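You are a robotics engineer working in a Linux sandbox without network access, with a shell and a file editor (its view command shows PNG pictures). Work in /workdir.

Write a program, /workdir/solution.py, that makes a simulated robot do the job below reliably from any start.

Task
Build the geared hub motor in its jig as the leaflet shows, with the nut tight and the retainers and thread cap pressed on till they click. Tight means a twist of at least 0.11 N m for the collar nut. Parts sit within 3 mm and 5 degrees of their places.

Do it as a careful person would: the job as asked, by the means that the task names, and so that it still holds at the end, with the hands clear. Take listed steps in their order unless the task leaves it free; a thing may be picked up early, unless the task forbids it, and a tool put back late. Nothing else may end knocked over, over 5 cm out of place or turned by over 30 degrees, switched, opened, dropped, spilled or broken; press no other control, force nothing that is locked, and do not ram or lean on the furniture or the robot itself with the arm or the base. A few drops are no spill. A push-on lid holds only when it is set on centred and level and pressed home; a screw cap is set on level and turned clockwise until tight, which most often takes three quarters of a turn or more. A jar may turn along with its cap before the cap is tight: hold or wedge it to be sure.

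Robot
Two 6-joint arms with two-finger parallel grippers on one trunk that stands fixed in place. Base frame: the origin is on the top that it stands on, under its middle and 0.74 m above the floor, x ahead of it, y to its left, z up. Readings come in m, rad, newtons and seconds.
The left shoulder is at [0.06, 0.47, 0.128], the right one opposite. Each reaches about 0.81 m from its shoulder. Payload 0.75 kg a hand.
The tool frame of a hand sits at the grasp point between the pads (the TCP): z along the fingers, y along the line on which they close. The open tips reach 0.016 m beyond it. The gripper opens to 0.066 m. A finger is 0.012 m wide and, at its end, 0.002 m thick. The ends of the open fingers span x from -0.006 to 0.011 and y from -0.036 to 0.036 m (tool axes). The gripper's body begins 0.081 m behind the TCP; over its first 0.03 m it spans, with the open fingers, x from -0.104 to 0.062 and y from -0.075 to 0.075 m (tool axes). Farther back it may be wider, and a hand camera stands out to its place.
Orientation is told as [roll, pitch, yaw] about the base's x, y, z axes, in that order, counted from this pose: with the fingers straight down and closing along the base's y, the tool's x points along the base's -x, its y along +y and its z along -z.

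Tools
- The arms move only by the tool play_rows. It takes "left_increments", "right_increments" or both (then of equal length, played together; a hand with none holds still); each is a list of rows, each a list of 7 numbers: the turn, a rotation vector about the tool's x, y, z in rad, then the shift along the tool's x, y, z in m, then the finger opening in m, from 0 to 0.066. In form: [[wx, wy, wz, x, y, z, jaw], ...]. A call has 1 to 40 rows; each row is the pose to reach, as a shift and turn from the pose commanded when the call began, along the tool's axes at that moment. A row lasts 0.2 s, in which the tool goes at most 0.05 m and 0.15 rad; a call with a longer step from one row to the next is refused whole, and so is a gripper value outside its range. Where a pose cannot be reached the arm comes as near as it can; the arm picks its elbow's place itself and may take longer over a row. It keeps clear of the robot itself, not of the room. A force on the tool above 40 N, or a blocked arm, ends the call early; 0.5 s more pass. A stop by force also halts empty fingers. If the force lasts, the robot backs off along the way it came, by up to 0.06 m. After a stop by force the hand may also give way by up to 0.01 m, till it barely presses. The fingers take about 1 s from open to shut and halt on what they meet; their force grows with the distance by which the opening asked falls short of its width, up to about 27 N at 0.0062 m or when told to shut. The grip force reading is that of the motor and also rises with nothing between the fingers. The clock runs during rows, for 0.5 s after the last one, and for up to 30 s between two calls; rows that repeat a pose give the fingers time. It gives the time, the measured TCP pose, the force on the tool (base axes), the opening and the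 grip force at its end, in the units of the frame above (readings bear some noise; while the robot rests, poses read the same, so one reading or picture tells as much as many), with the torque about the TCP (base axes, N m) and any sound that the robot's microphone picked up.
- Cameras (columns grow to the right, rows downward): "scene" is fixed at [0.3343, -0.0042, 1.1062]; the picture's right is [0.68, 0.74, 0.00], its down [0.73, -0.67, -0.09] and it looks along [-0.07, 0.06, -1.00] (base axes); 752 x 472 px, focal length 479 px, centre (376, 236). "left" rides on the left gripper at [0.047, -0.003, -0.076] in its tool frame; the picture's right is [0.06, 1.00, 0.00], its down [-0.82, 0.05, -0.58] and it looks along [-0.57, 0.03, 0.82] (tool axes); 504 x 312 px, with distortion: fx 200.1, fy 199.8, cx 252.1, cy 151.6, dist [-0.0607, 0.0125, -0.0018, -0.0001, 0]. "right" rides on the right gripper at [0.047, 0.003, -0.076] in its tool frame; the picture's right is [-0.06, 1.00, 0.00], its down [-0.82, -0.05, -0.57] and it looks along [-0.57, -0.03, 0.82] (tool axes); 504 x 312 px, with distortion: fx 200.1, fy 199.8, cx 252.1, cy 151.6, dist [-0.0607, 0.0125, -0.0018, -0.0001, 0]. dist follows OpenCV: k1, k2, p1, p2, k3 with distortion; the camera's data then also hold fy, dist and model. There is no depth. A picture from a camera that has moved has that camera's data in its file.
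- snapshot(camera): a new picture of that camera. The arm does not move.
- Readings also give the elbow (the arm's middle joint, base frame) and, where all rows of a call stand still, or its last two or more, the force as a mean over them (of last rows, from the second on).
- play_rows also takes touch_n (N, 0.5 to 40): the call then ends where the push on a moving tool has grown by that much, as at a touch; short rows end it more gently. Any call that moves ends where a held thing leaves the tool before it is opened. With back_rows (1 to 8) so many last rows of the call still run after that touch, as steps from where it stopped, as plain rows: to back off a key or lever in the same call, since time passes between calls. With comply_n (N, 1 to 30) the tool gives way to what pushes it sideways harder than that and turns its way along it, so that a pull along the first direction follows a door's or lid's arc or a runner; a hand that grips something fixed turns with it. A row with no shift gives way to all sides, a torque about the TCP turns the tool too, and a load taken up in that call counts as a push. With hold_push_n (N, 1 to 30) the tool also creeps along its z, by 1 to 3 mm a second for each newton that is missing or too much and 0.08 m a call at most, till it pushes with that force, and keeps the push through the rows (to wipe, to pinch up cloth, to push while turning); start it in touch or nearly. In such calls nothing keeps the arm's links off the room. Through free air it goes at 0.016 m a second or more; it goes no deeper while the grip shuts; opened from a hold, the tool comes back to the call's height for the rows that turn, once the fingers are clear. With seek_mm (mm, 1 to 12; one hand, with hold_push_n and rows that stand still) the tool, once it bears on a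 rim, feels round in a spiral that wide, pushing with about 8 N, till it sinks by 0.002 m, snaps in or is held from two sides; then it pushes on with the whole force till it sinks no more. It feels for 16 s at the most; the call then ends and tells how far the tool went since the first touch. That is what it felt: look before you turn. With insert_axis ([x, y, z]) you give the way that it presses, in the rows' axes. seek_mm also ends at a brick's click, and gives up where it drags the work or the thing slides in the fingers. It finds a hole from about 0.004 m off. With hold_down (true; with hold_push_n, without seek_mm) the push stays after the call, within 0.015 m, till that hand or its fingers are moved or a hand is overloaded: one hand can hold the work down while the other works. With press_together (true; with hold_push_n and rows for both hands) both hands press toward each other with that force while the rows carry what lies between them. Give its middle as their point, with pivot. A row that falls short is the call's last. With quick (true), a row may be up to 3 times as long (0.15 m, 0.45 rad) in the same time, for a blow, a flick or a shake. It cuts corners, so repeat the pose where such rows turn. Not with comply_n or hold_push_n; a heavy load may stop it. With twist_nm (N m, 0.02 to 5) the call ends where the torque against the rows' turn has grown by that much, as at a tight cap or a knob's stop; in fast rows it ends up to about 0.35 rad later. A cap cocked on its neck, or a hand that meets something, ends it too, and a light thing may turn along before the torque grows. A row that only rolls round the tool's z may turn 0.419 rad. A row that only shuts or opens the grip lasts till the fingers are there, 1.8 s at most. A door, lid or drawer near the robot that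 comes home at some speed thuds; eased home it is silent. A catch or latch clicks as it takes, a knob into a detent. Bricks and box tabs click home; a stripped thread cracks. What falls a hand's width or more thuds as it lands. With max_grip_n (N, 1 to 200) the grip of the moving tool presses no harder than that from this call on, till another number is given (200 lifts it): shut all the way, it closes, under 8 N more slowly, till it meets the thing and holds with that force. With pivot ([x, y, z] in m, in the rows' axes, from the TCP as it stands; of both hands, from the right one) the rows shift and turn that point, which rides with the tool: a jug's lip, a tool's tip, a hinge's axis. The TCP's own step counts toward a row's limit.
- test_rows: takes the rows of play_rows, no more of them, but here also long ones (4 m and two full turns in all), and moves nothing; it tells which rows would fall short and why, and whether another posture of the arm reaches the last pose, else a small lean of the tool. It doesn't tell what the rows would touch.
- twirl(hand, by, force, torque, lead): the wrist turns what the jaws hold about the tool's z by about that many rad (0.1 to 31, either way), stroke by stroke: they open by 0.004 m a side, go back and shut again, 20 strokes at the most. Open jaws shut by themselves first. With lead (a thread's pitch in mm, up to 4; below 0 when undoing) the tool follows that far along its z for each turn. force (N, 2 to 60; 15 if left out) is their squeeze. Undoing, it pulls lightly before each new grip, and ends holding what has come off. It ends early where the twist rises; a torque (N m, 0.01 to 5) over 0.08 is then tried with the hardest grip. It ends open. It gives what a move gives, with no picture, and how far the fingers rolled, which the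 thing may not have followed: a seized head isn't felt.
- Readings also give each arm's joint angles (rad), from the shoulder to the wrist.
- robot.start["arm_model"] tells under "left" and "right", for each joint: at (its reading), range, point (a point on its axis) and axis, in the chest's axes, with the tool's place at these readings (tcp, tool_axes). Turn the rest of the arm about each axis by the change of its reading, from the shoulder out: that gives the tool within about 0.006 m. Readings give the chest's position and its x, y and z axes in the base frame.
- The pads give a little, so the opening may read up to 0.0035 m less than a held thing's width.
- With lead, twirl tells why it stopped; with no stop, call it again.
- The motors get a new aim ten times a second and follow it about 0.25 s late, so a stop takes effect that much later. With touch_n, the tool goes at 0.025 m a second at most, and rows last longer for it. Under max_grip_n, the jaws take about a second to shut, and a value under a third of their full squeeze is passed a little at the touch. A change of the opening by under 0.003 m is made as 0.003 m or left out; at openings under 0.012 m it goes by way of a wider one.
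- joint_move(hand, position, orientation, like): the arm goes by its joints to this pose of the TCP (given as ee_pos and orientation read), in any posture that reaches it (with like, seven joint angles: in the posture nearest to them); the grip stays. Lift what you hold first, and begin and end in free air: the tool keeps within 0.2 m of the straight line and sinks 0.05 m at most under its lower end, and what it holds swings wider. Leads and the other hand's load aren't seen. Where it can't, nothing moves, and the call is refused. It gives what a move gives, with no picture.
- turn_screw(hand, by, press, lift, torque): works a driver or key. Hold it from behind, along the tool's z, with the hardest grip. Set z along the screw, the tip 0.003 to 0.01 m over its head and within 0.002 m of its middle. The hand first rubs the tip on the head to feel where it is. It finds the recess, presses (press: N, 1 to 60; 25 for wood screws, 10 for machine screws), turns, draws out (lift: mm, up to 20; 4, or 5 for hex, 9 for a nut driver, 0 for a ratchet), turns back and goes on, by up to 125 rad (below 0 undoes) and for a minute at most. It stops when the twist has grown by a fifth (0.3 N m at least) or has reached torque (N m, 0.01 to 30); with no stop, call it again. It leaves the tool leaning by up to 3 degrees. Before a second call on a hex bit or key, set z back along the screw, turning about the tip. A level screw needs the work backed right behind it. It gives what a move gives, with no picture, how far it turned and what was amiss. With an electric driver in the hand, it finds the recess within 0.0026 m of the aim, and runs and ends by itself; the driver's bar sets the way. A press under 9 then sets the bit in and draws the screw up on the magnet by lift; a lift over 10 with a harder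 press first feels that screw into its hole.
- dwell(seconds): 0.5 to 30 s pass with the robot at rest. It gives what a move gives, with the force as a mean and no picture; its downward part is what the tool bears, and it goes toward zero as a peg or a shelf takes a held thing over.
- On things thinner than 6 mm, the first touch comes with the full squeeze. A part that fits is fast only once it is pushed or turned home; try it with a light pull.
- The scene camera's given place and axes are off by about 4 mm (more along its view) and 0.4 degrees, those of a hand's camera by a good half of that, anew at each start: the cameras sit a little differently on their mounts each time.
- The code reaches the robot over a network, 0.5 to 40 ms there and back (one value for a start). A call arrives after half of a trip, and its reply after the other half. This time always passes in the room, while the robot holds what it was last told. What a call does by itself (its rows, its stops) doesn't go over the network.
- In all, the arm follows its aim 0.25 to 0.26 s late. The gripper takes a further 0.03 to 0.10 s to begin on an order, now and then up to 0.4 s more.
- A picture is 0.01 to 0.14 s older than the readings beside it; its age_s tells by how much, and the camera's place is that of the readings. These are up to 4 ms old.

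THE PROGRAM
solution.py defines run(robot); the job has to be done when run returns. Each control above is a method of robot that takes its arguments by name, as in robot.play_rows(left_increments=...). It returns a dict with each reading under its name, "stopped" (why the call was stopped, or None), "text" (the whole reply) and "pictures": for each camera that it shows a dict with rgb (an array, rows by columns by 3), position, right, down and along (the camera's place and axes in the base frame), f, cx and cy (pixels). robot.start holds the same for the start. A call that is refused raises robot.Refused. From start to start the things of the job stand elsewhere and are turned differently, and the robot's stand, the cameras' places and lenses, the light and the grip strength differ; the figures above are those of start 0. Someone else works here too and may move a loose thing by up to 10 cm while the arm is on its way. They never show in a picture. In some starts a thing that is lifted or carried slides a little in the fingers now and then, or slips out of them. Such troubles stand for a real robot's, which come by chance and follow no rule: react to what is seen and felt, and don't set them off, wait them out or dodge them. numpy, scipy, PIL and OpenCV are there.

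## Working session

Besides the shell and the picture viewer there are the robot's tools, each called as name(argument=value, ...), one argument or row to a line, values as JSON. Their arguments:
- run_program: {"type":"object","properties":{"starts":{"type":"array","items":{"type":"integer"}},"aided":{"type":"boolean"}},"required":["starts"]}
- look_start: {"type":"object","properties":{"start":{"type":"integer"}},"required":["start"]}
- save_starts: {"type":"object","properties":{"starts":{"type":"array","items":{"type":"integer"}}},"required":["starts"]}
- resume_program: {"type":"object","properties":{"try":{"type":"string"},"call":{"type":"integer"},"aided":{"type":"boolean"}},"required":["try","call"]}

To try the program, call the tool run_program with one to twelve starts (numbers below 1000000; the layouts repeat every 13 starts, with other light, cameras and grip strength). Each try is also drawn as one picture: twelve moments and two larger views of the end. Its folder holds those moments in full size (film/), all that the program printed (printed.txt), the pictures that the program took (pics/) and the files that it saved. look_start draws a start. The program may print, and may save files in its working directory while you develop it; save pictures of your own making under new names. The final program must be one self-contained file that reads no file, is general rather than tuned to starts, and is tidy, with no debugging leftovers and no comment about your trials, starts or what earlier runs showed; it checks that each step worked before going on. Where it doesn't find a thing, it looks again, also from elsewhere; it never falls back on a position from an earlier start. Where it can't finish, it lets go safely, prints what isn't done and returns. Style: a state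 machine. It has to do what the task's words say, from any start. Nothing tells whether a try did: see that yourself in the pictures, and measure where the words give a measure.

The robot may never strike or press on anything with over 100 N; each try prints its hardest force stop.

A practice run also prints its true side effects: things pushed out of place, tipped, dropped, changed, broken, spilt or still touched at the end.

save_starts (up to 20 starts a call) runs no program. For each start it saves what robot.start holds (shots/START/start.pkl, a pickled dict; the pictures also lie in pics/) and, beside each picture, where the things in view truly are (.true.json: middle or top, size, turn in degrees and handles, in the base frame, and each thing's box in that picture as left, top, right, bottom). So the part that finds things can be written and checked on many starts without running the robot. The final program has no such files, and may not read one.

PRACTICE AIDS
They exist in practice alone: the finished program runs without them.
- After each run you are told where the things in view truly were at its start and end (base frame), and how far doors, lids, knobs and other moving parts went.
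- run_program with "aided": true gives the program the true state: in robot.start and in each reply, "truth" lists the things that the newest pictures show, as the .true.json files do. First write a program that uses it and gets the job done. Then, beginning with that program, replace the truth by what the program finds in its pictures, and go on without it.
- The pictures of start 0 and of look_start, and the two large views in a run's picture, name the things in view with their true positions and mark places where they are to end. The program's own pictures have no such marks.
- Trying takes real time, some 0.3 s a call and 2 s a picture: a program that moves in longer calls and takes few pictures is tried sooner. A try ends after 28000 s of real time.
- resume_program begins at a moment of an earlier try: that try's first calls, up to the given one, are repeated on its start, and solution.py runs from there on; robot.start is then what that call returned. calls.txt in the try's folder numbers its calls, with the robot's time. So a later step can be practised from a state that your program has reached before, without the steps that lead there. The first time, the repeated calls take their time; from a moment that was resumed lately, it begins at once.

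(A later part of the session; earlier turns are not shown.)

```bash
cd /workdir && cat src/70_cell* src/60_job*
```

```text
# ---------------------------------------------------------------- what is known of the bench, and how to learn more

# Survey poses of the right hand: x, y, z, azimuth and lean. The left hand takes their mirror images.
HIGH_VIEWS = [(0.36, -0.40, 0.24, 0, 10), (0.27, -0.27, 0.24, -80, 5), (0.33, -0.12, 0.24, 30, 5), (0.22, -0.10, 0.24, 20, -10),
              (0.20, -0.27, 0.24, 0, -15), (0.15, -0.24, 0.24, 90, 10), (0.17, -0.20, 0.24, 150, 10)]
LOW_VIEWS = [(0.20, -0.08, 0.15, 140, -5), (0.27, -0.02, 0.15, 90, 0), (0.30, -0.13, 0.17, 30, -25), (0.24, -0.33, 0.12, 80, -20),
             (0.25, -0.27, 0.14, 175, -10), (0.22, -0.40, 0.15, 170, 0), (0.33, -0.27, 0.14, -50, -10), (0.30, -0.40, 0.17, 10, -25)]
PARKED = HIGH_VIEWS[0]
VIEW_GAP = 0.015
SIGHT_LINE = np.array([-np.sin(18 * DEG), 0, np.cos(18 * DEG)])
LEAST_LIKENESS, LEAST_SUPPORT = 0.6, 0.25


def survey_pose(hand, x, y, z, azimuth, lean):
    side = 1 if hand == "right" else -1
    return Pose([x, side * y, z], attitude(side * azimuth * DEG, lean * DEG))


def nearest_views(views, point, count=5):
    """The views that show a point largest and most from above."""
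    seeing = [view for view in views if view.sees(point[None], 15)[0] and view.pose.p[2] > point[2]]
    return sorted(seeing, key=lambda view: np.linalg.norm(view.pose.p - point) ** 2 / (view.pose.p - point)[2])[:count]


def standing_freedom(part, shift):
    """How a part that stands on its rest may differ from a guess; the axle leans in its holder."""
    if part.kind == "axle":
        return freedom([shift / 2, shift / 2, 0], [1 * DEG, 1 * DEG, 0])
    if part.status is Status.ASTRAY:
        return freedom([shift / 2] * 3, [2 * DEG, 2 * DEG, 0])
    return freedom([shift, shift, 0], [0, 0, STOCK[part.kind][1] / 24 * DEG])


def spun(kind, pose):
    """A part's pose at the turns about its axis that its outline can tell apart."""
    return [pose @ upright((0, 0, 0), yaw) for yaw in np.unique(np.arange(-6, 6) * STOCK[kind][1] * DEG / 12)]


def likelier(usual, unusual, lead=0.08):
    """The fit of the usual kind, unless the other one is clearly better."""
    return unusual if unusual.support > usual.support + lead else usual


def carry_along(parts, before, after):
    """Move parts as one with a pose."""
    for part in parts:
        part.pose = (after @ before.inverse() @ part.pose).squared()


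class Cell:
    """The arms, the map of the bench and the parts on it."""

    def __init__(self, robot):
        self.arms = {hand: Arm(robot, hand) for hand in HANDS}
        self.bench = BenchMap({hand: arm.model for hand, arm in self.arms.items()})
        self.parts, self.rests, self.phantoms = [], {}, []
        self.fixed = fixed_posts([])

    def having(self, kind, *statuses):
        return [part for part in self.parts if part.kind == kind and (not statuses or part.status in statuses)]

    def missing(self):
        return [kind for kind, (count, *_) in STOCK.items() if len(self.having(kind)) < count]

    def posts(self, but=None):
        standing = [part for part in self.parts if part is not but and part.status is not Status.HELD]
        return np.array([*self.fixed, *itertools.chain(*self.rests.values(), *(part.posts() for part in standing))])

    def outline_of(self, *parts):
        """The visible outline of parts that move as one with the first of them."""
        riders = [(part, parts[0].pose.inverse() @ part.pose) for part in parts]
        others = [(other, other.pose) for other in self.parts
                  if other not in parts and np.linalg.norm((other.pose.p - parts[0].pose.p)[:2]) < 0.15]

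        def outline(view, pose):
            pieces = []
            for part, place in riders:
                own = part.shape.outline(view, pose @ place)
                pieces.append(Outline(place.apply(own.points), own.tangents @ place.R.T, own.contrasts))
            whole = Outline.join(pieces)
            for other, where in others + [(part, pose @ place) for part, place in riders if len(riders) > 1]:
                whole = whole.only(~other.shape.hides(where.local(pose.apply(whole.points)), where.local(view.pose.p)))
            return whole

        return outline

    # ---- looking

    def look(self, arm):
        view = arm.snapshot()
        if self.bench.views:
            self.bench.locate(view)
        return view

    def park(self, arm):
        arm.travel(survey_pose(arm.hand, *PARKED), self.posts())

    def make_way_for(self, arm):
        for other in self.arms.values():
            if other is not arm and np.linalg.norm(other.pose.p - survey_pose(other.hand, *PARKED).p) > 0.03:
                self.park(other)

    def can_view_from(self, arm, pose):
        posts = self.posts()
        return (arm.posture(pose, posts) is not None and gaps(solid_hand(OPEN), pose, posts).min() > VIEW_GAP
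                and arm.foot_gap(pose) > FOOT_GAP)

    def vantages(self, arm, point, distance, count):
        """Poses from which an arm's camera sees a point from different sides."""
        found = {}
        for swing in (-38, 38, 0, -70, 70, -110, 110, -150, 150):
            for lean, further in itertools.product((15, 25, 0, 35, 45, -15), (0, 0.02, 0.04)):
                R = attitude(arm.bearing(point) + swing * DEG, lean * DEG)
                pose = hand_at(point, R, CAMERA_ON_HAND + (distance + further) * SIGHT_LINE)
                if len(found) < count and self.can_view_from(arm, pose):
                    found[swing] = pose
                    break
        poses = [found[swing] for swing in sorted(found)]
        return min(poses, poses[::-1], key=lambda order: sum(strides(arm.pose, pose, 0.1, 1) for pose in order[:1]))

    def sight(self, point, distance, arm=None, count=2):
        """Views of a point, if possible with the given arm."""
        arms = sorted(self.arms.values(), key=lambda other: (other is not arm, np.linalg.norm(other.shoulder - point)))
        for arm in arms:
            poses = self.vantages(arm, point, distance, count)
            if len(poses) > 1:
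                self.make_way_for(arm)
                arm.jaw = OPEN
                return [self.view_from(arm, pose) for pose in poses]
        raise Setback("no arm can look there")

    def view_from(self, arm, pose):
        arm.travel(pose, self.posts())
        return self.look(arm)

    def sweep(self, stations, shift=(0, 0, 0)):
        """Views of the whole bench; each station is raised as far as the things below it need."""
        views = []
        for arm in self.arms.values():
            self.make_way_for(arm)
            arm.jaw = OPEN
            for station in stations:
                poses = (raised(survey_pose(arm.hand, *station).moved(shift), rise) for rise in np.arange(0, 0.11, 0.02))
                pose = next((pose for pose in poses if self.can_view_from(arm, pose)), None)
                if pose:
                    views.append(self.view_from(arm, pose))
        return views

    def calibrate(self, views):
        """Learn the map, the arms' errors and the fingers' places from the survey's views."""
        self.bench.calibrate(views)
        for arm in self.arms.values():
            own = [view for view in views if view.hand == arm.hand]
            arm.model.fingers, support = find_fingers(own, arm.model.mount, OPEN)
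            if support < LEAST_SUPPORT:
                raise Setback(f"the {arm.hand} camera does not show its fingers")

    # ---- taking stock

    def is_free(self, kind, point):
        """Whether a part could stand at a point."""
        taken = np.array([*self.fixed, *itertools.chain(*(part.posts() for part in self.parts))])
        return gaps_aside(point[0], point[1], taken).min() > 0.6 * SHAPES[kind].radius - 4 * MM

    def fit_standing(self, part, views):
        """Fit a part that stands on its rest within some millimetres of its known place."""
        return best_fit(views, self.outline_of(part), spun(part.kind, part.pose), standing_freedom(part, 3 * MM))

    def likely_places(self, kind, tints):
        """Poses at which the colours suggest a part, with their likeness."""
        if kind == "axle":
            bells = [bell.pose.p for bell in self.having("bell", Status.LOOSE) if bell.pose.p[2] > 0]
            ways = [tints.palest_way(bell, 0.05, 0.115, HOLDER_TOP) for bell in bells]
            return [(upright(bell + HOLDER_SPAN * heading(way), way + np.pi), 1.0) for bell, way in zip(bells, ways)]
        count, _, looks = STOCK[kind]
        return [(upright(point, tints.palest_way(point, 0.012, 0.024, HOLDER_TOP) if kind == "washer" else 0), likeness)
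                for look, base in looks for point, likeness in tints.places(look, base, count + 5)
                if likeness > LEAST_LIKENESS and self.is_free(kind, point)]

    def standing_finds(self, kind, tints):
        """What may be a part on its rest, found by its colours and placed by its outline; each with a merit."""
        for pose, likeness in self.likely_places(kind, tints):
            part = Part(kind, pose)
            near = nearest_views(tints.views, part.top)
            if kind == "shell":
                part.pose = best_fit(near, self.outline_of(part), [pose], freedom([0.02, 0.02, 0]), 4000).pose
            fit = self.fit_standing(part, near)
            if fit.support > LEAST_SUPPORT:
                yield likeness + fit.support, Part(kind, fit.pose)

    def ranked(self, finds):
        """The parts found, with the likeliest first; a place that has misled before counts less."""
        def doubt(part):
            return 0.3 * sum(np.linalg.norm(part.middle - point) < SAME_PLACE for point in self.phantoms)

        return [part for _, part in sorted(finds, key=lambda find: doubt(find[1]) - find[0])]

    def admit(self, part):
        self.parts.append(part)
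        if part.status is not Status.ASTRAY:
            self.rests.setdefault(part.kind, part.rest_posts())

    def dismiss(self, part):
        self.parts.remove(part)
        self.phantoms.append(part.middle)

    def take_stock(self, views):
        self.parts, self.rests, self.fixed = [], {}, fixed_posts(views)
        tints = TintMap(views)
        for kind in STOCK:
            for part in self.ranked(self.standing_finds(kind, tints)):
                if kind in self.missing() and self.is_free(kind, part.pose.p):
                    self.admit(part)

    # ---- finding what has fallen

    def without(self, tint, view):
        """A view in which the known things of some tint look like the bench."""
        mask = np.zeros_like(view.covered)
        for part in sorted(self.parts, key=lambda part: part.pose.p[2]):
            if part.kind != "axle" and view.pose.local(part.top)[2] > part.shape.radius:
                pixels = view.pixels(load_balls(part.shape, part.pose)[:, :3])
                cv2.fillConvexPoly(mask, cv2.convexHull(np.int32(np.rint(pixels))), int(tint in tints_on(part.kind)))
        painted = copy.copy(view)
        painted.rgb = np.where(cv2.dilate(mask, None)[..., None], view.bench_colour, view.rgb).astype(np.uint8)
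        return painted

    def could_rest(self, part, pose):
        """Whether a part would touch something at a pose without being inside it. To lean, it needs more than the bench."""
        cloud = np.vstack([balls([pose.apply(UP * part.shape.height / 2)], 0), load_balls(part.shape, pose)])
        room, leans = gaps(cloud, Pose(), self.posts(part)), part.shape.radius < SMALL and abs(wrap(tilt_of(pose), 90 * DEG)) > 14 * DEG
        return room[0] > -2 * MM and (cloud[room < 2 * MM, 2] > (4.5 * MM if leans else -5 * MM)).any()

    def fit_fallen(self, part, views):
        """Fit a part that lies anyhow: at each of many tilts in small pictures, then the best of these in the full ones."""
        shape, middle, outline = part.shape, part.middle, self.outline_of(part)
        tilts = np.arange(0, 91 if shape.reversible else 181 if shape.radius < SMALL else 46, 22.5) * DEG
        guesses = [Pose(middle, turn(tilt * heading(way))) @ Pose(-UP * shape.height / 2)
                   for tilt in tilts for way in np.linspace(0, 2 * np.pi, int(15 * np.sin(tilt) + 1.5), endpoint=False)]
        small = [view.shrunk(min(1, 10 * np.linalg.norm(view.pose.p - middle) / shape.radius / view.focal[0])) for view in views]
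        wide = freedom(np.array([1, 1, 1.5]) * (1 * MM + 0.15 * shape.radius), [8 * DEG] * 3)
        narrow = freedom([1 * MM + 0.03 * shape.radius] * 3, [5 * DEG] * 3)
        rough = [best_fit(small, outline, [guess], wide, 800) for guess in guesses]
        rough = sorted(rough, key=lambda fit: -fit.merit - 0.2 * self.could_rest(part, fit.pose))[:4]
        fine = [best_fit(views, outline, spun(part.kind, fit.pose), narrow, 1000) for fit in rough]
        for fit in fine:
            fit.support *= self.could_rest(part, fit.pose)
        fit = max(zip(fine, rough), key=lambda pair: pair[0].support + pair[1].support)[0]
        if shape.reversible and tilt_of(fit.pose) > 90 * DEG:
            fit.pose = fit.pose @ Pose(UP * shape.height, FINGERS_DOWN)
        return fit

    def fallen_finds(self, kind, views, *window):
        """What may be a part that has fallen; each with a merit."""
        for tint in tints_on(kind)[-1:]:
            for point in TintMap([self.without(tint, view) for view in views], *window).blots(tint, SHAPES[kind], self.posts()):
                fit = self.fit_fallen(Part(kind, Pose(point - UP * SHAPES[kind].height / 2)), nearest_views(views, point, 3))
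                if fit.support > LEAST_SUPPORT:
                    yield LEAST_LIKENESS + fit.support, Part(kind, fit.pose, Status.ASTRAY)

    def leads(self, kind, views, near, *window):
        """The likeliest finds of a missing part that was last seen near a point, each at a place of its own."""
        finds, leads = [*self.standing_finds(kind, TintMap(views, *window)), *self.fallen_finds(kind, views, *window)], []
        for part in self.ranked((merit - 1.5 * np.linalg.norm((part.middle - near)[:2]), part) for merit, part in finds):
            if part.apart_from(self.parts + leads):
                leads.append(part)
        return leads[:3]

    def confirm(self, part, views):
        """See in close views whether a part that was found stands on its rest or lies astray. Returns their support."""
        fallen = self.fit_fallen(part, views)
        if part.status is Status.ASTRAY:
            part.pose, part.status = upright(at_height(Part(part.kind, fallen.pose).middle, 0)), Status.LOOSE
        lies_flat = fallen.pose.p[2] + part.shape.radius * np.sin(tilt_of(fallen.pose)) < 3.5 * MM
        fit = likelier(self.fit_standing(part, views), fallen, 1 if lies_flat else 0.08)
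        part.pose, part.status = fit.pose, Status.ASTRAY if fit is fallen else Status.LOOSE
        return fit.support * part.apart_from(self.parts)

    # ---- following the parts

    def fit_held(self, part, hand, view, touched):
        """Fit a part that hangs in the fingers, where it may have slid down or, if it has touched something, swung."""
        grip, lever = GRIPS[part.kind], part.pose.p - hand.apply(TIP - [0, 0, 0.004])
        aside, roll = (1.5 * MM, 3 * DEG) if grip.offset else (0.2 * MM, 1 * DEG)

        def outline(view, pose):
            own, across = part.shape.outline(view, pose), hand.R[:, 1] @ pose.R
            return Outline(own.points - grip.squash * np.outer(own.points @ across, across), own.tangents, own.contrasts)

        kept = freedom([0.5 * MM, aside, 0.5 * MM], [roll, 3 * DEG, 1 * DEG], hand.R, lever)
        swung = freedom([3 * MM, aside, 3 * MM], [roll, 10 * DEG, 1 * DEG], hand.R, lever)
        down = hand.R @ (-hand.R[2] * [1, 0, 1])
        slid = [part.pose.moved(down * far * MM) for far in range(4, 11, 2)]
        fit = likelier(best_fit([view], outline, [part.pose], kept), best_fit([view], outline, slid, kept), 0.1)
        return likelier(fit, best_fit([view], outline, [part.pose], swung, 3000), 0.12) if touched else fit

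    def fit_seated(self, part, guesses, views):
        """Fit a part that was let go on its way to its seat, where it may have caught and tilted."""
        outline, spin = self.outline_of(part), min(STOCK[part.kind][1] / 6, 5) * DEG
        tilt = 1.7 * MM / np.hypot(part.shape.radius, part.shape.height / 2)
        level = best_fit(views, outline, guesses, freedom([1 * MM, 1 * MM, 2 * MM], [1 * DEG, 1 * DEG, spin]))
        cocked = freedom([1.5 * MM, 1.5 * MM, 2.5 * MM], [tilt, tilt, spin], lever=-UP * part.shape.height / 2)
        lead = 0.2 if abs(level.pose.p[2] - guesses[0].p[2]) < 1.5 * MM else 0.08
        return likelier(level, best_fit(views, outline, [level.pose, guesses[-1]], cocked, 3000), lead)

    def follow(self, parts, views, loose, turns=(), least=LEAST_SUPPORT):
        """Fit parts that move as one and may have taken one of some turns, and move them if the views support it."""
        outline = self.outline_of(*parts)
        fit = best_fit(views, outline, [parts[0].pose], loose)
        if len(turns):
            fit = likelier(fit, best_fit(views, outline, [parts[0].pose @ upright((0, 0, 0), angle) for angle in turns], loose))
        if fit.support > least:
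            carry_along(parts, parts[0].pose, fit.pose)

    def follow_axle(self, views):
        """The axle has some play in the jig, and all that is on it leans with it."""
        for axle in self.having("axle", Status.FITTED):
            before = axle.pose
            self.follow([axle], views, freedom([0.3 * MM, 0.3 * MM, 0], [0.6 * DEG, 0.6 * DEG, 0]))
            carry_along([part for part in self.parts if part.status is Status.FITTED and part.pose.p[2] > 0.06], before, axle.pose)

    def follow_carrier(self, views, least=LEAST_SUPPORT):
        """The carrier turns freely on the axle, with all that is on its pins."""
        parts = [part for kind in ("carrier", "gear", "retainer") for part in self.having(kind, Status.FITTED)]
        self.follow(parts, views, freedom([0.7 * MM, 0.7 * MM, 0], [0, 0, 4 * DEG]), np.arange(-54, 55, 12) * DEG, least)


# ---------------------------------------------------------------- the job (mm and degrees)

@dataclass(frozen=True)
class Grip:
    """How a kind of part is held."""
    width: float                # between the pads
    height: float               # of the fingertips over the part's underside
    weight: float = 0           # in N
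    spare: float = 14           # by which the jaws open further
    leans: tuple = (0, 10, -10, 20, -20, 30, -30, 40, -40)
    offset: float = 0           # of the fingertips from the part's axis
    roll: float = 0
    lift: float = 40
    force: float = 200
    squash: float = 0           # share of its width by which it gives between the pads
    facets: int = 15            # the turns at which the jaws can take it
    period: int = 15            # the turns at which it fits its seat
    prod: float = 19            # opening with which the fingertips press on it


GRIPS = {
    "drive cover": Grip(41, 11.5, 1.9, spare=20, prod=36),
    "bearing": Grip(32, 4),
    "axle": Grip(12, 160, 1.6, spare=30, period=90, prod=4),
    "carrier": Grip(16, 24, 4.6, leans=(40, 30, 50, -40, -30), period=120, prod=30),
    "gear": Grip(35, 3, spare=12, leans=(10, 20, 0, 30, -10, 40, -20, -30)),
    "retainer": Grip(14, 3, leans=(10, 20, 0, 30, -10, 40, -20, -30, 50), prod=4),
    "bell": Grip(6, 35, 4.2, spare=16, leans=(-35, -30, -40, 35, 40, 0), offset=42, lift=50, prod=4),
    "stator": Grip(26, 25, 5.8),
    "shell": Grip(14.5, 64.8, 6.4, spare=32, leans=(0, 10, -10), offset=50.4, roll=25, prod=4),
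    "top cover": Grip(42, 7.5, 3, spare=20, prod=36),
    "seal": Grip(36, 1.5, force=9, squash=0.025),
    "spacer": Grip(20, 2, prod=16),
    "washer": Grip(30, -3.5),
    "nut": Grip(20.2, 4, facets=60, prod=16),
    "cap": Grip(18, 3, prod=4),
}


class Fastening(enum.Enum):
    NONE = enum.auto()
    PUSH = enum.auto()
    CLICK = enum.auto()
    THREAD = enum.auto()


@dataclass(frozen=True)
class Step:
    """One part's way onto its base, as heights of its underside."""
    kind: str
    base: str
    entry: float                # where it meets what guides it
    let_go: float               # how far the hand takes it
    started: float              # from where on it may be let go
    seat: float
    fastening: Fastening = Fastening.NONE


AXLE_FOOT, AXLE_TOP, PEG_TOP = 12, 198, 35
THREAD_PITCH = 1.2 * MM
TIGHT = 0.19

STEPS = [
    Step("drive cover", "jig", 44, 40, 42, 40),
    Step("bearing", "drive cover", 58, 54, 56.7, 50, Fastening.PUSH),
    Step("axle", "bearing", 60, AXLE_FOOT, 16, AXLE_FOOT),
    Step("carrier", "axle", AXLE_TOP, 63, 68, 63),
    *[Step("gear", "carrier", 92, 73, 80, 73)] * 3,
    *[Step("retainer", "carrier", 92, 86.5, 88, 84.5, Fastening.CLICK)] * 3,
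    Step("bell", "axle", AXLE_TOP, 73, 83, 73),
    Step("stator", "axle", AXLE_TOP, 100.5, 106, 100.5),
    Step("shell", "axle", AXLE_TOP, 56.5, 61, 45.5),
    Step("top cover", "axle", AXLE_TOP, 133.4, 136, 133.4),
    Step("bearing", "axle", AXLE_TOP, 191, 196.8, 139.8, Fastening.PUSH),
    Step("seal", "axle", AXLE_TOP, 191, 196.8, 149.8, Fastening.PUSH),
    Step("spacer", "axle", AXLE_TOP, 160, 192, 157.9),
    Step("washer", "axle", AXLE_TOP, 174, 192, 172),
    Step("nut", "axle", AXLE_TOP, 183.6, 190, 176.2, Fastening.THREAD),
    Step("cap", "axle", AXLE_TOP, 191.5, 194, 190.2, Fastening.CLICK),
]

# The things to find, large ones first: their number, the turn after which their outline repeats, and their looks on each rest.
STOCK = {
    "jig": (1, 90, [("jig", 0)]),
    "bell": (1, 0, [("bell", 8), ("bell", 0)]),
    "drive cover": (1, 0, [("drive cover", 0)]),
    "top cover": (1, 0, [("top cover", 0)]),
    "carrier": (1, 120, [("carrier", 0)]),
    "stator": (1, 0, [("stator", 0)]),
    "axle": (1, 0, []),
    "shell": (1, 20, [("shell", 0)]),
    "gear": (3, 0, [("gear", 0)]),
    "bearing": (2, 0, [("bearing", 0)]),
    "washer": (1, 0, [("washer on stand", 14), ("washer", 0)]),
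    "seal": (1, 0, [("seal", 0)]),
    "nut": (1, 60, [("nut", 0)]),
    "spacer": (1, 0, [("spacer", 0)]),
    "cap": (1, 0, [("cap", 0)]),
    "retainer": (3, 0, [("retainer", 0)]),
}
HOLDER_SPAN, HOLDER_TOP = 0.085, 8
SMALL, SAME_PLACE = 20 * MM, 10 * MM


class Status(enum.Enum):
    LOOSE = enum.auto()
    HELD = enum.auto()
    ASTRAY = enum.auto()
    FITTED = enum.auto()


class Part:
    """A thing whose place is known."""

    def __init__(self, kind, pose, status=Status.LOOSE):
        self.kind, self.pose, self.home = kind, pose, pose if status is Status.LOOSE else None
        self.status = Status.FITTED if kind == "jig" else status

    @property
    def shape(self):
        return SHAPES[self.kind]

    @property
    def top(self):
        return self.pose.apply(UP * self.shape.height)

    @property
    def middle(self):
        return self.pose.apply(UP * self.shape.height / 2)

    @property
    def toppled(self):
        return tilt_of(self.pose) > (16 if self.pose.p[2] > 0.03 else 7) * DEG

    @property
    def stand(self):
        """The pose to grip the part in: a slight tilt is taken out, about the place of the grip."""
        rise = UP * GRIPS[self.kind].height * MM
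        return self.pose if self.toppled else upright(self.pose.apply(rise) - rise, yaw_of(self.pose))

    def apart_from(self, others):
        return all(np.linalg.norm(self.middle - other.middle) > SAME_PLACE for other in others if other is not self)

    def pins(self):
        return [self.pose @ Pose(at_height(pin * MM, 0)) for pin in PINS] if self.kind == "carrier" else []

    def pin_posts(self):
        return [post(pin.p, pin.p[2] + PIN_TOP * MM, 4 * MM) for pin in self.pins()]

    def posts(self):
        slope = np.sin(tilt_of(self.pose)) * self.toppled
        ends = [(self.pose.apply(UP * z), radius) for _, radius, *levels in self.shape.tubes for z in levels[not self.toppled:]]
        return [post(end, end[2] + slope * radius, radius) for end, radius in ends] + self.pin_posts()

    def rest_posts(self):
        """The fixed things that belong to a part where it is first found."""
        point, yaw = self.pose.p, yaw_of(self.pose)
        if self.kind == "jig":
            return [post(point, 0.011, 0.003, (0.073, 0.073), yaw)]
        if self.kind == "axle":
            return [post(point + 0.05 * heading(yaw), 0.008, 0.003, (0.083, 0.029), yaw), post(point, 0.034, 0.003, (0.011, 0.011), yaw),
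                    post(point + HOLDER_SPAN * heading(yaw), 0.031, 0.009)]
        if self.kind == "washer" and point[2] > 0.007:
            return [post(point, 0.007, 0.002, (0.022, 0.022), yaw), post(point, 0.021, 0.006)]
        return []
```

```bash
cd /workdir && cat src/80_plan*; cat t97.py; cat exp/trace.py
```

```text
# ---------------------------------------------------------------- choosing an arm and a grip

TURNS = np.arange(0, 360, 15)
HOVER = 12 * MM
NUT_AXIS = np.array([1.0, -0.4, 16]) * MM
RIGHTINGS = np.array([(40, 20), (30, 30), (40, 30), (42, 40), (40, 95), (42, 110)])     # the hand's lean and the part's tilt
SPOTS = level_grid((0.14, -0.38), (0.35, 0.39), 0.04, 0.0).reshape(-1, 3)


@dataclass
class Seat:
    """Where a step takes a part: a frame that rides on its base, with z along the way in."""
    step: Step
    base: Part
    place: Pose

    @property
    def pose(self):
        return self.base.pose @ self.place

    def at(self, z):
        """The frame on the seat's axis at a height."""
        return self.pose @ Pose(UP * (z - self.pose.p[2]))

    def miss(self, point):
        """How far a point lies from the seat's axis."""
        return np.linalg.norm(self.pose.local(point)[:2])


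@dataclass
class Plan:
    """A way to take a part to a seat: the pose in the hand of the frame that meets the seat, and its turn on the seat.

    That frame is the part's own, unless the part is let go at a slant.
    """
    merit: float
    arm: Arm
    part: Part
    hold: Pose
    slant: Pose
    seat: Seat
    spin: float

    @property
    def held(self):
        """The part's pose in the hand."""
        return self.hold @ self.slant

    @held.setter
    def held(self, pose):
        self.hold = pose @ self.slant.inverse()

    @property
    def grasp(self):
        return self.part.stand @ self.held.inverse()

    def hand(self, z, twist=0.0):
        """The hand's pose that has the part's underside at a height on the seat's axis."""
        return self.seat.at(z) @ upright((0, 0, 0), self.spin + twist) @ self.hold.inverse()


def opening(kind):
    return min(OPEN, (GRIPS[kind].width + GRIPS[kind].spare) * MM)


def holds_of(part):
    """The holds and slants to try for a part, each with a cost: by lean, and by side if it is gripped by its wall.

    A small part that lies astray may also be taken by its upper end. If it has toppled, it may be turned only so far
    that it drops onto its underside or, from its top, onto its side.
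    """
    grip, shape, astray = GRIPS[part.kind], part.shape, part.status is Status.ASTRAY
    usual = max(grip.height * MM, 2 * MM if astray else 1.2 * MM - part.pose.p[2])
    heights = {usual, max(usual, (shape.height - 3 * MM) * (astray and shape.radius < SMALL))}
    for height, lean, side in itertools.product(heights, grip.leans, (1, -1) if grip.offset else (1,)):
        ahead = (shape.height - height) / 2 * np.tan(lean * DEG) if grip.offset else 0
        tips = np.array([ahead, side * grip.offset * MM, height + TIP[0] * abs(np.sin(lean * DEG))])
        hand = hand_at(tips, attitude(0, lean * DEG, -side * grip.roll * DEG))
        yield hand.inverse(), Pose(), 0.015 * abs(lean - grip.leans[0]) + 10 * (height > usual)
    for (lean, tilt), side in itertools.product(RIGHTINGS * DEG if part.toppled and shape.radius < SMALL else [], (1, -1)):
        middle = UP * (shape.radius * np.sin(tilt) + shape.height / 2 * abs(np.cos(tilt)))
        hand = hand_at(middle, attitude(0, side * lean), TIP - UP * 3 * MM)
        yield hand.inverse(), Pose(middle, turn([0, side * tilt, 0])) @ Pose(-UP * shape.height / 2), tilt


def merit_of(arm, poses, posts, width, weight=0.0, slack=1.0):
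    """How well an arm can take its hand through poses: room for the hand, and an easy posture. Minus infinity if it cannot."""
    if not all(arm.spans(pose, slack) for pose in poses):
        return -np.inf
    cloud = hand_balls(width)
    margin = 1.2 * MM + 0.045 * np.linalg.norm(cloud[:, [0, 2]] - TIP[[0, 2]], axis=1)
    rooms = np.full(len(cloud), 2.0)
    for pose in poses[::-1]:
        rooms = np.minimum(rooms, gaps(cloud, pose, posts) / margin)
        if rooms.min() < 0.7 * slack:
            return -np.inf
    postures = [arm.posture(pose, posts, slack, weight) for pose in (poses[0], poses[-1])]
    foot = arm.foot_gap(poses[-1])
    if any(q is None for q in postures) or foot < -0.008:
        return -np.inf
    q = postures[0]
    stretch = np.linalg.norm(poses[0].apply(WRIST) - arm.shoulder)
    strain = (0.1 * abs(q[5]) + 0.25 * abs(q[3]) + 0.6 * max(0.9 - q[4], 0)
              + 80 * max(FOOT_GAP - foot, 0) + 15 * max(stretch - 0.57, 0) + 0.8 * max(arm.burden(q, weight) - 8.5, 0))
    return 0.7 * (rooms.min() + rooms[cloud[:, 2] < 0.009].min()) - strain


class Planner:
    """Chooses arms, grips and turns from what the cell knows."""

    def __init__(self, cell):
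        self.cell = cell
        self.barred, self.slack = [], 1.0

    def merits(self, arm, hold, frames, posts, width, every=15, **limits):
        """For each turn of a held part about its axis, the merit of taking it through some frames."""
        merits = np.full(len(TURNS), -np.inf)
        for n in np.flatnonzero(TURNS % every == 0):
            poses = [frame @ upright((0, 0, 0), TURNS[n] * DEG) @ hold.inverse() for frame in frames]
            merits[n] = merit_of(arm, poses, posts, width, **limits)
            merits[n] -= sum(strides(poses[-1], pose, 0.03, 35 * DEG) < 1 for pose in self.barred)
        return merits

    def seats(self, step):
        """The free seats of a step."""
        base = self.cell.having(step.base, Status.FITTED)[-1]
        if step.base == "carrier":
            filled = [part.pose.p for part in self.cell.having(step.kind, Status.FITTED)]
            frames = [pin for pin in base.pins() if all(np.linalg.norm((pin.p - point)[:2]) > 0.02 for point in filled)]
        elif step.kind == "axle":
            frames = [upright(base.pose.p, yaw_of(self.cell.having("jig")[0].pose))]
        elif step.kind == "carrier":
            gears = np.mean([gear.pose.p for gear in self.cell.having("gear")], 0)
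            arm = min(self.cell.arms.values(), key=lambda arm: np.linalg.norm(arm.shoulder - gears))
            frames = [base.pose @ upright((0, 0, 0), arm.bearing(base.pose.p) + np.pi - yaw_of(base.pose))]
        else:
            frames = [base.pose]
        return [Seat(step, base, base.pose.inverse() @ frame @ Pose(UP * (step.seat * MM - frame.p[2]))) for frame in frames]

    def lift(self, part):
        """How far a part has to rise to be free."""
        on_axle = any(np.linalg.norm(axle.pose.local(part.pose.p)[:2]) < 0.01 for axle in self.cell.having("axle", Status.FITTED))
        return max(GRIPS[part.kind].lift * MM, on_axle * (AXLE_TOP * MM + HOVER - part.pose.p[2]))

    def takes(self, arm, hold, part):
        """The merits of taking a part. Where it lies astray, the fingers must not shut on something else."""
        grip, posts = GRIPS[part.kind], np.array([*self.cell.posts(part), *part.pin_posts()])
        frames = [raised(part.stand, self.lift(part)), part.stand]
        merits = self.merits(arm, hold, frames, posts, opening(part.kind), grip.facets, weight=grip.weight, slack=self.slack)
        if part.status is Status.ASTRAY:
            merits[self.merits(arm, hold, [part.pose], posts, grip.width * MM, slack=0) == -np.inf] = -np.inf
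        return merits

    def puts(self, arm, hold, seat, slack=1.0):
        kind, frames = seat.step.kind, [seat.at(z) for z in np.linspace(seat.step.entry * MM + HOVER, seat.step.let_go * MM, 3)]
        return self.merits(arm, hold, frames, self.cell.posts(), opening(kind), weight=GRIPS[kind].weight, slack=slack)

    def plans(self, parts, seats):
        """The best plan, if there is one, for each pair of a part and a seat."""
        best, keyed = {}, (TURNS[:, None] - TURNS) % GRIPS[parts[0].kind].period == 0
        for arm, (hold, slant, cost) in itertools.product(self.cell.arms.values(), holds_of(parts[0])):
            takes = [self.takes(arm, hold @ slant, part) for part in parts]
            if np.max(takes) == -np.inf:
                continue
            puts = [self.puts(arm, hold, seat) for seat in seats]
            for (i, take), (j, put) in itertools.product(enumerate(takes), enumerate(puts)):
                merits = np.where(keyed, np.minimum(take[:, None], put) + 0.3 * (take[:, None] + put) - cost, -np.inf)
                a, b = TURNS[list(np.unravel_index(merits.argmax(), merits.shape))] * DEG
                if merits.max() > (best[i, j].merit if (i, j) in best else -np.inf):
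                    back = upright((0, 0, 0), -a)
                    best[i, j] = Plan(merits.max(), arm, parts[i], hold @ back, back.inverse() @ slant @ back, seats[j], b - a)
        return best

    def direct(self, step):
        """The plan for a step. Where there are several parts and seats, the hardest pair of their best matching goes first."""
        parts, seats = self.cell.having(step.kind, Status.LOOSE), self.seats(step)
        best = self.plans(parts, seats)
        places = np.arange(max(len(parts), len(seats))) % len(seats)
        matchings = [sorted((best[pair] for pair in enumerate(order) if pair in best), key=lambda plan: plan.merit)
                     for order in itertools.permutations(places)]
        chosen = max(matchings, key=lambda plans: (len(plans), sum(-np.exp(-plan.merit) for plan in plans)))
        return chosen[0] if chosen else None

    def detour(self, step, part, held=None):
        """A plan that sets a part down where it can be taken to its seat from: at its home, or on a free spot."""
        jig, posts = self.cell.having("jig")[0], self.cell.posts(part)
        room = gaps_aside(*SPOTS[:, :2].T, posts).min(0) - part.shape.radius
        spots = sorted(SPOTS[room > 0.02], key=lambda spot: np.linalg.norm(spot - part.pose.p) + np.linalg.norm(spot - jig.pose.p))
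        spots = [part.home] * bool(part.home) + [Pose(spot) for spot in spots if part.kind != "axle"]
        for spot, drop in itertools.product(spots, (0, 4, 8) if held else (0,)):
            z = spot.p[2] / MM
            seat = Seat(Step(part.kind, "bench", PEG_TOP if z > 1 else z + drop, z + drop, z + drop + 3, z), jig, jig.pose.inverse() @ spot)
            if held:
                plan = Plan(0, held.arm, part, held.hold, held.slant, seat, 0.0)
                plan = plan if self.turn_anew(plan) else None
            else:
                plan = self.plans([part], [seat]).get((0, 0))
            if plan and self.plans([Part(part.kind, spot)], self.seats(step)):
                return plan
        return None

    def turn_anew(self, plan):
        """Choose the held part's turn on its seat again, for the hold that it now has."""
        merits = self.puts(plan.arm, plan.hold @ upright((0, 0, 0), -plan.spin), plan.seat, 0.4)
        merits = np.where(TURNS % GRIPS[plan.part.kind].period == 0, merits + 0.5 * (TURNS == 0), -np.inf)
        plan.spin += TURNS[merits.argmax()] * DEG
        return merits.max() > -np.inf

    def prod(self, part, spot, jaw, floor, clear):
        """An arm, and a spot of the part in its hand as the fingertips press there: upright, with one of them on the high side."""
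        grip, options = GRIPS[part.kind], []
        frames = [Pose(at_height(spot, z)) for z in (clear, (clear + floor) / 2, floor)]
        posts = np.array([row for row in self.cell.posts(part) if row[2] > floor + 1 * MM or np.linalg.norm(row[:2] - part.top[:2]) > 0.07])
        slope = part.pose.R[:, 2] / DEG
        for arm, lean in itertools.product(self.cell.arms.values(), (0, 10, -10, 20, -20, 30)):
            hold = hand_at(np.array([0, grip.offset * MM, 0]), attitude(0, lean * DEG), TIP + [TIP[0] * np.sign(lean), 0, 0]).inverse()
            for angle, merit in zip(TURNS, self.merits(arm, hold, frames, posts, jaw)):
                turned = hold @ upright((0, 0, 0), -angle * DEG)
                cost = 0.12 * abs(lean) + 0.2 * abs(slope @ heading(angle * DEG))
                options.append((merit - cost - 0.05 * strides(arm.pose, frames[0] @ turned.inverse(), 0.05, 1), arm, turned))
        merit, arm, hold = max(options, key=lambda option: option[0])
        if merit == -np.inf:
            raise Setback(f"no arm can press on the {part.kind}")
        self.barred.append(frames[-1] @ hold.inverse())
        return arm, hold

    def wrench(self, nut):
        """The arm that can best stand upright over the nut."""
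        def merit(arm):
            poses = [hand_at(nut.top + UP * rise, attitude(arm.bearing(nut.top)), NUT_AXIS) for rise in (0.015, -0.008)]
            return merit_of(arm, poses, self.cell.posts(nut), opening("nut"))

        arm = max(self.cell.arms.values(), key=merit)
        if merit(arm) == -np.inf:
            raise Setback("no arm can stand upright over the nut")
        return arm
import glob,re,collections,sys
N=collections.Counter(); out=collections.defaultdict(list)
for f in sorted(glob.glob('runs/0[5-9]*/log.txt')):
    if f[5:8] not in sys.argv[1:]: continue
    cur=None; st=None; P=collections.defaultdict(list); bench=False
    for l in open(f):
        m=re.match(r'([A-Z_]+) (\d+) (.*) call',l)
        if m:
            st,cur,kind=m.groups()
            if st=='INSERT': P[int(cur),kind].append(999)
        elif st=='INSERT':
            m=re.search(r'part \[(.*?)\]',l)
            if m: p=P[int(cur),kind]; p[-1]=min(p[-1],float(m.group(1).split()[2]))
    for (k,kind),v in P.items():
        v=[z for z in v if z>10]; N[kind]+=1
        if len(v)>1: out[kind].append('%s/%d: %s'%(f[5:-8].replace('_start',':'),k,' '.join('%.1f'%z for z in v)))
for k in out: print(k,N[k],len(out[k])); print('  '+'\n  '.join(out[k]))


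# ---- development harness: logging, tiles, checkpoints
NAMES={'drive cover':'drive cover','sealed bearing':'bearing','long axle':'axle','planet carrier':'carrier','planet gear':'gear','rotor bell':'bell','small stator':'stator','hub shell':'shell','top cover':'top cover','dust seal':'seal','brass spacer':'spacer','thick washer':'washer','gear retainer':'retainer','collar nut':'nut','thread cap':'cap'}
class T: quiet=False; moves=[]; B=None; map=None; shots={}; events=[]; t0=time.time(); fits=[]; last=None
def to_map(p):
    if T.map is None: return np.array(p,float)
    return T.map.apply(p)
def truth_of(view,kind,near):
    c=[t for t in getattr(view,'truth',None) or [] if NAMES.get(t['name'])==kind]
    if not c: return None
    return min(c,key=lambda t:np.linalg.norm(to_map(t['centre'])-near))
_snap=Arm.snapshot
def snapshot(self):
    v=_snap(self); v.truth=self.robot.rec[-1][2].get('truth'); v.n=self.robot.n; T.last=v; return v
Arm.snapshot=snapshot
_locate=BenchMap.locate
def locate(self,view):
    before=view.pose; r=_locate(self,view)
    log('    look',view.hand,'#%d'%view.n,'jump',view.pose.minus(before)[:3]*1000,'left',view.pose.minus(self.models[view.hand].true_camera(view.q))[:3]*1000); return r
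BenchMap.locate=locate
_outline_of=Cell.outline_of
def outline_of(self,*parts):
    f=_outline_of(self,*parts); f.kind=parts[0].kind; return f
Cell.outline_of=outline_of
_best=best_fit
def best_fit(views,outline_of,guesses,loose,tries=600):
    fit=_best(views,outline_of,guesses,loose,tries); B=T.B
    if B.state in (State.SURVEY,State.SEARCH) or not views or T.quiet: return fit
    return noted(fit,views,outline_of,guesses,tries)
def noted(fit,views,outline_of,guesses,tries):
    B=T.B
    kind=getattr(outline_of,'kind',None) or B.part.kind
    sh=SHAPES[kind]; c=fit.pose.apply(UP*sh.height/2); t=truth_of(views[-1],kind,c); g=min(guesses,key=lambda g:np.linalg.norm(fit.pose.minus(g)*[1,1,1,.01,.01,.01])); d=fit.pose.minus(g)
    log('    fit',kind,'s%.2f'%fit.support,'at',np.round(fit.pose.p*1000,1),'d',np.round(d[:3]*1000,1),np.round(d[3:]/DEG,1),'tilt %.1f'%(tilt_of(fit.pose)/DEG),'' if t is None else 'ERR %s tilt %s'%(np.round((c-to_map(t['centre']))*1000,1),t['tilt']))
    T.fits.append(dict(step=B.done,state=B.state.name,kind=kind,pose=fit.pose,guess=g,support=fit.support,views=[v.n for v in views],truth=t and dict(t,centre=to_map(t['centre'])),tries=tries,hand=views[0].pose@B.cell.arms[views[0].hand].model.fingers))
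    for v in views:
        if v.n not in T.shots:
            w=slim(v); w.rgb=cv2.imencode('.png',v.rgb,[cv2.IMWRITE_PNG_COMPRESSION,1])[1]; w.covered=cv2.imencode('.png',v.covered)[1]; w.stains=w.looks=None; T.shots[v.n]=w
    return fit
_ff=Cell.fit_fallen
def fit_fallen(self,part,views):
    T.quiet=True
    try: fit=_ff(self,part,views)
    finally: T.quiet=False
    return noted(fit,views,self.outline_of(part),[part.pose],0) if views else fit
Cell.fit_fallen=fit_fallen
_play=Arm.play
def play(self,aims,**k):
    n=len(self.sounds); q0,a0=self.q,self.aim
    try: _play(self,aims,**k)
    finally:
        B=T.B; txt=''
        T.moves.append(dict(n=self.robot.n,hand=self.hand,q0=q0,a0=a0,aims=np.array(aims[-12:]),q=self.q,F=self.force,T=self.torque,state=B.state.name,step=B.done,held=len(self.load)>0,slack=self.slack.state.copy(),by=sys._getframe(1).f_code.co_name+'/'+sys._getframe(2).f_code.co_name))
        if B.plan is not None and B.plan.arm is self and B.state.name in ('GRASP','ALIGN','INSERT','RELEASE','LEVEL','PRESS','TIGHTEN','RECOVER'):
            if B.part.status is Status.HELD: h=B.carried(); txt='part %s tilt %.1f'%(np.round(B.plan.seat.pose.local(h.p)*[1e3,1e3,0]+[0,0,h.p[2]*1e3],1),tilt_of(B.plan.seat.pose.inverse()@h)/DEG)
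            else: p=self.pose.apply(TIP); txt='tip %s'%np.round((p-at_height(B.part.pose.p,0))*1e3,1)
            log('      %d'%self.robot.n,txt,'F',self.force,'T %.2f'%self.torque[2],'w %.1f'%(self.width*1e3),self.sounds[n:] or '')
        elif self.sounds[n:]: log('      heard',self.sounds[n:])
Arm.play=play
def short(e):
    e=str(e)
    for k,v in (('passed its limit','FORCE'),('left the tool','SLIP'),('blocked','BLOCK'),('fell short','SHORT'),('no free way','NOWAY')):
        if k in e: return v
    return e[-22:].replace(' ','_')
def wrapped(name):
    f=getattr(Builder,name)
    def g(self):
        if name=='choose' and self.visits[State.CHOOSE]==1: checkpoint(self); save_shots()
        log(name.upper(),self.done,STEPS[min(self.done,len(STEPS)-1)].kind,'call',self.robot.n,'t %.0f'%self.robot.rec[-1][2].get('time_s',0) if self.robot.rec else '','real %.0f'%(time.time()-T.t0))
        if name=='search' and self.visits[State.SEARCH]<3: checkpoint(self,'s%d'%self.visits[State.SEARCH])
        try: r=f(self)
        except (Setback,self.robot.Refused) as e:
            log('  SETBACK',e); T.events.extend(['%d%s:%s'%(self.done,name[:4],short(e))]*(str(e)!='dropped')); raise
        except Exception as e:
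            import traceback; log('  BUG',traceback.format_exc()); T.events.append('%dBUG'%self.done); raise
        if name=='survey': after_survey(self)
        if name=='choose' and r is State.REACH:
            p=self.plan; a=p.arm.stance(p.grasp); b=p.arm.stance(p.hand(p.seat.pose.p[2])); log('  plan',p.arm.hand,'to',p.seat.step.base,'m%.1f'%p.merit,'at',np.round(p.part.pose.p*1e3),'lean %.0f twist %.0f -> %.0f'%(a[5]/DEG,a[3]/DEG,b[3]/DEG))
        if r is State.SEARCH and name!='choose' or (name=='insert' and r is not State.RELEASE) or name in('search','set_aside','inspect','level') or (name=='press' and self.visits[State.PRESS]>1) or (name=='reach' and r is State.CHOOSE) or (name=='check' and r is State.CHECK): T.events.append('%d%s'%(self.done,name[:4]))
        if name=='check' and r is State.CHOOSE and self.plan is not None: T.events.append('%dASTRAY'%self.done); log('  ASTRAY')
        if name=='choose' and r is State.REACH and self.plan.seat.step.base=='bench': T.events.append('%ddetour'%self.done)
        if name in('search','inspect'): log('  missing',self.cell.missing(),'leads',[(p.status.name[0],np.round(p.middle*1e3)) for p in self.leads],'truth',[(t['name'],t['centre'],t['tilt']) for t in (T.last.truth or []) if NAMES.get(t['name'])==self.step.kind])
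        return r
    setattr(Builder,name,g)
for _s in State:
    if _s is not State.FINISH: wrapped(_s.name.lower())
def after_survey(B):
    tr={}
    for name,k,o in B.robot.rec:
        for t in o.get('truth') or []: tr[t['name'],round(t['centre'][0],2),round(t['centre'][1],2)]=t
    log('  parts',[(p.kind,*np.round(p.pose.p[:2]*1e3).astype(int).tolist()) for p in B.cell.parts],'missing',B.cell.missing())
    pairs=[(t['centre'][:2],p.pose.p[:2]) for t in tr.values() for p in B.cell.having(NAMES.get(t['name'])) if np.linalg.norm(p.pose.p[:2]-t['centre'][:2])<.018 and p.kind not in('axle','shell')]
    if len(pairs)>4:
        a,b=np.array(pairs).transpose(1,0,2); ca,cb=a.mean(0),b.mean(0); a0,b0=a-ca,b-cb; ang=np.arctan2((a0[:,0]*b0[:,1]-a0[:,1]*b0[:,0]).sum(),(a0*b0).sum()); R=turn(UP*ang); sc=np.linalg.norm(b0)/np.linalg.norm(a0); R[:2]*=sc
        T.map=Pose(np.r_[cb,0]-R@np.r_[ca,0],R); log('  map',T.map.p*1e3,ang/DEG,'scale %.4f'%sc,'rms',np.std(T.map.apply(np.c_[a,0*a[:,0]])[:,:2]-b)*1e3)
def slim(v):
    v=copy.copy(v); v.blurred=None; return v
def checkpoint(B,tag=''):
    full=B.cell.bench.views; B.cell.bench.views=[slim(v) for v in full]
    for v in B.cell.bench.views: v.rgb=v.covered=None; v.looks=v.looks.astype(np.float32)
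    dump('ck%02d%s.pkl'%(B.done,tag),(B,B.robot.n,T.map)); B.cell.bench.views=full
def save_shots():
    dump('fits.pkl',(T.fits,T.shots)); dump('moves.pkl',T.moves)
RESUME=None; UNTIL=99; EXPERIMENT=None
def run(robot):
    robot=Spy(robot)
    try:
        if RESUME:
            B,robot.n,T.map=undump(RESUME,robot); B.begin_step()
            for a in B.cell.arms.values(): assert np.abs(np.array(robot.start[a.hand+'_ee_pos'])-a.read.p).max()<.004,'replay diverged'
        else: B=Builder(robot)
        T.B=B; del STEPS[UNTIL:]; (EXPERIMENT or Builder.run)(B)
    except Exception:
        import traceback; print(traceback.format_exc()[-500:]); log(traceback.format_exc())
    save_shots(); print('calls',robot.n,'real %.0f cpu %.0f mem %d'%(time.time()-T.t0,time.process_time(),__import__('resource').getrusage(0).ru_maxrss/1000),' '.join(k+('x%d'%n if n>1 else '') for k,n in ((k,len(list(g))) for k,g in itertools.groupby(T.events)))[-250:]); log('EVENTS',*T.events)
```

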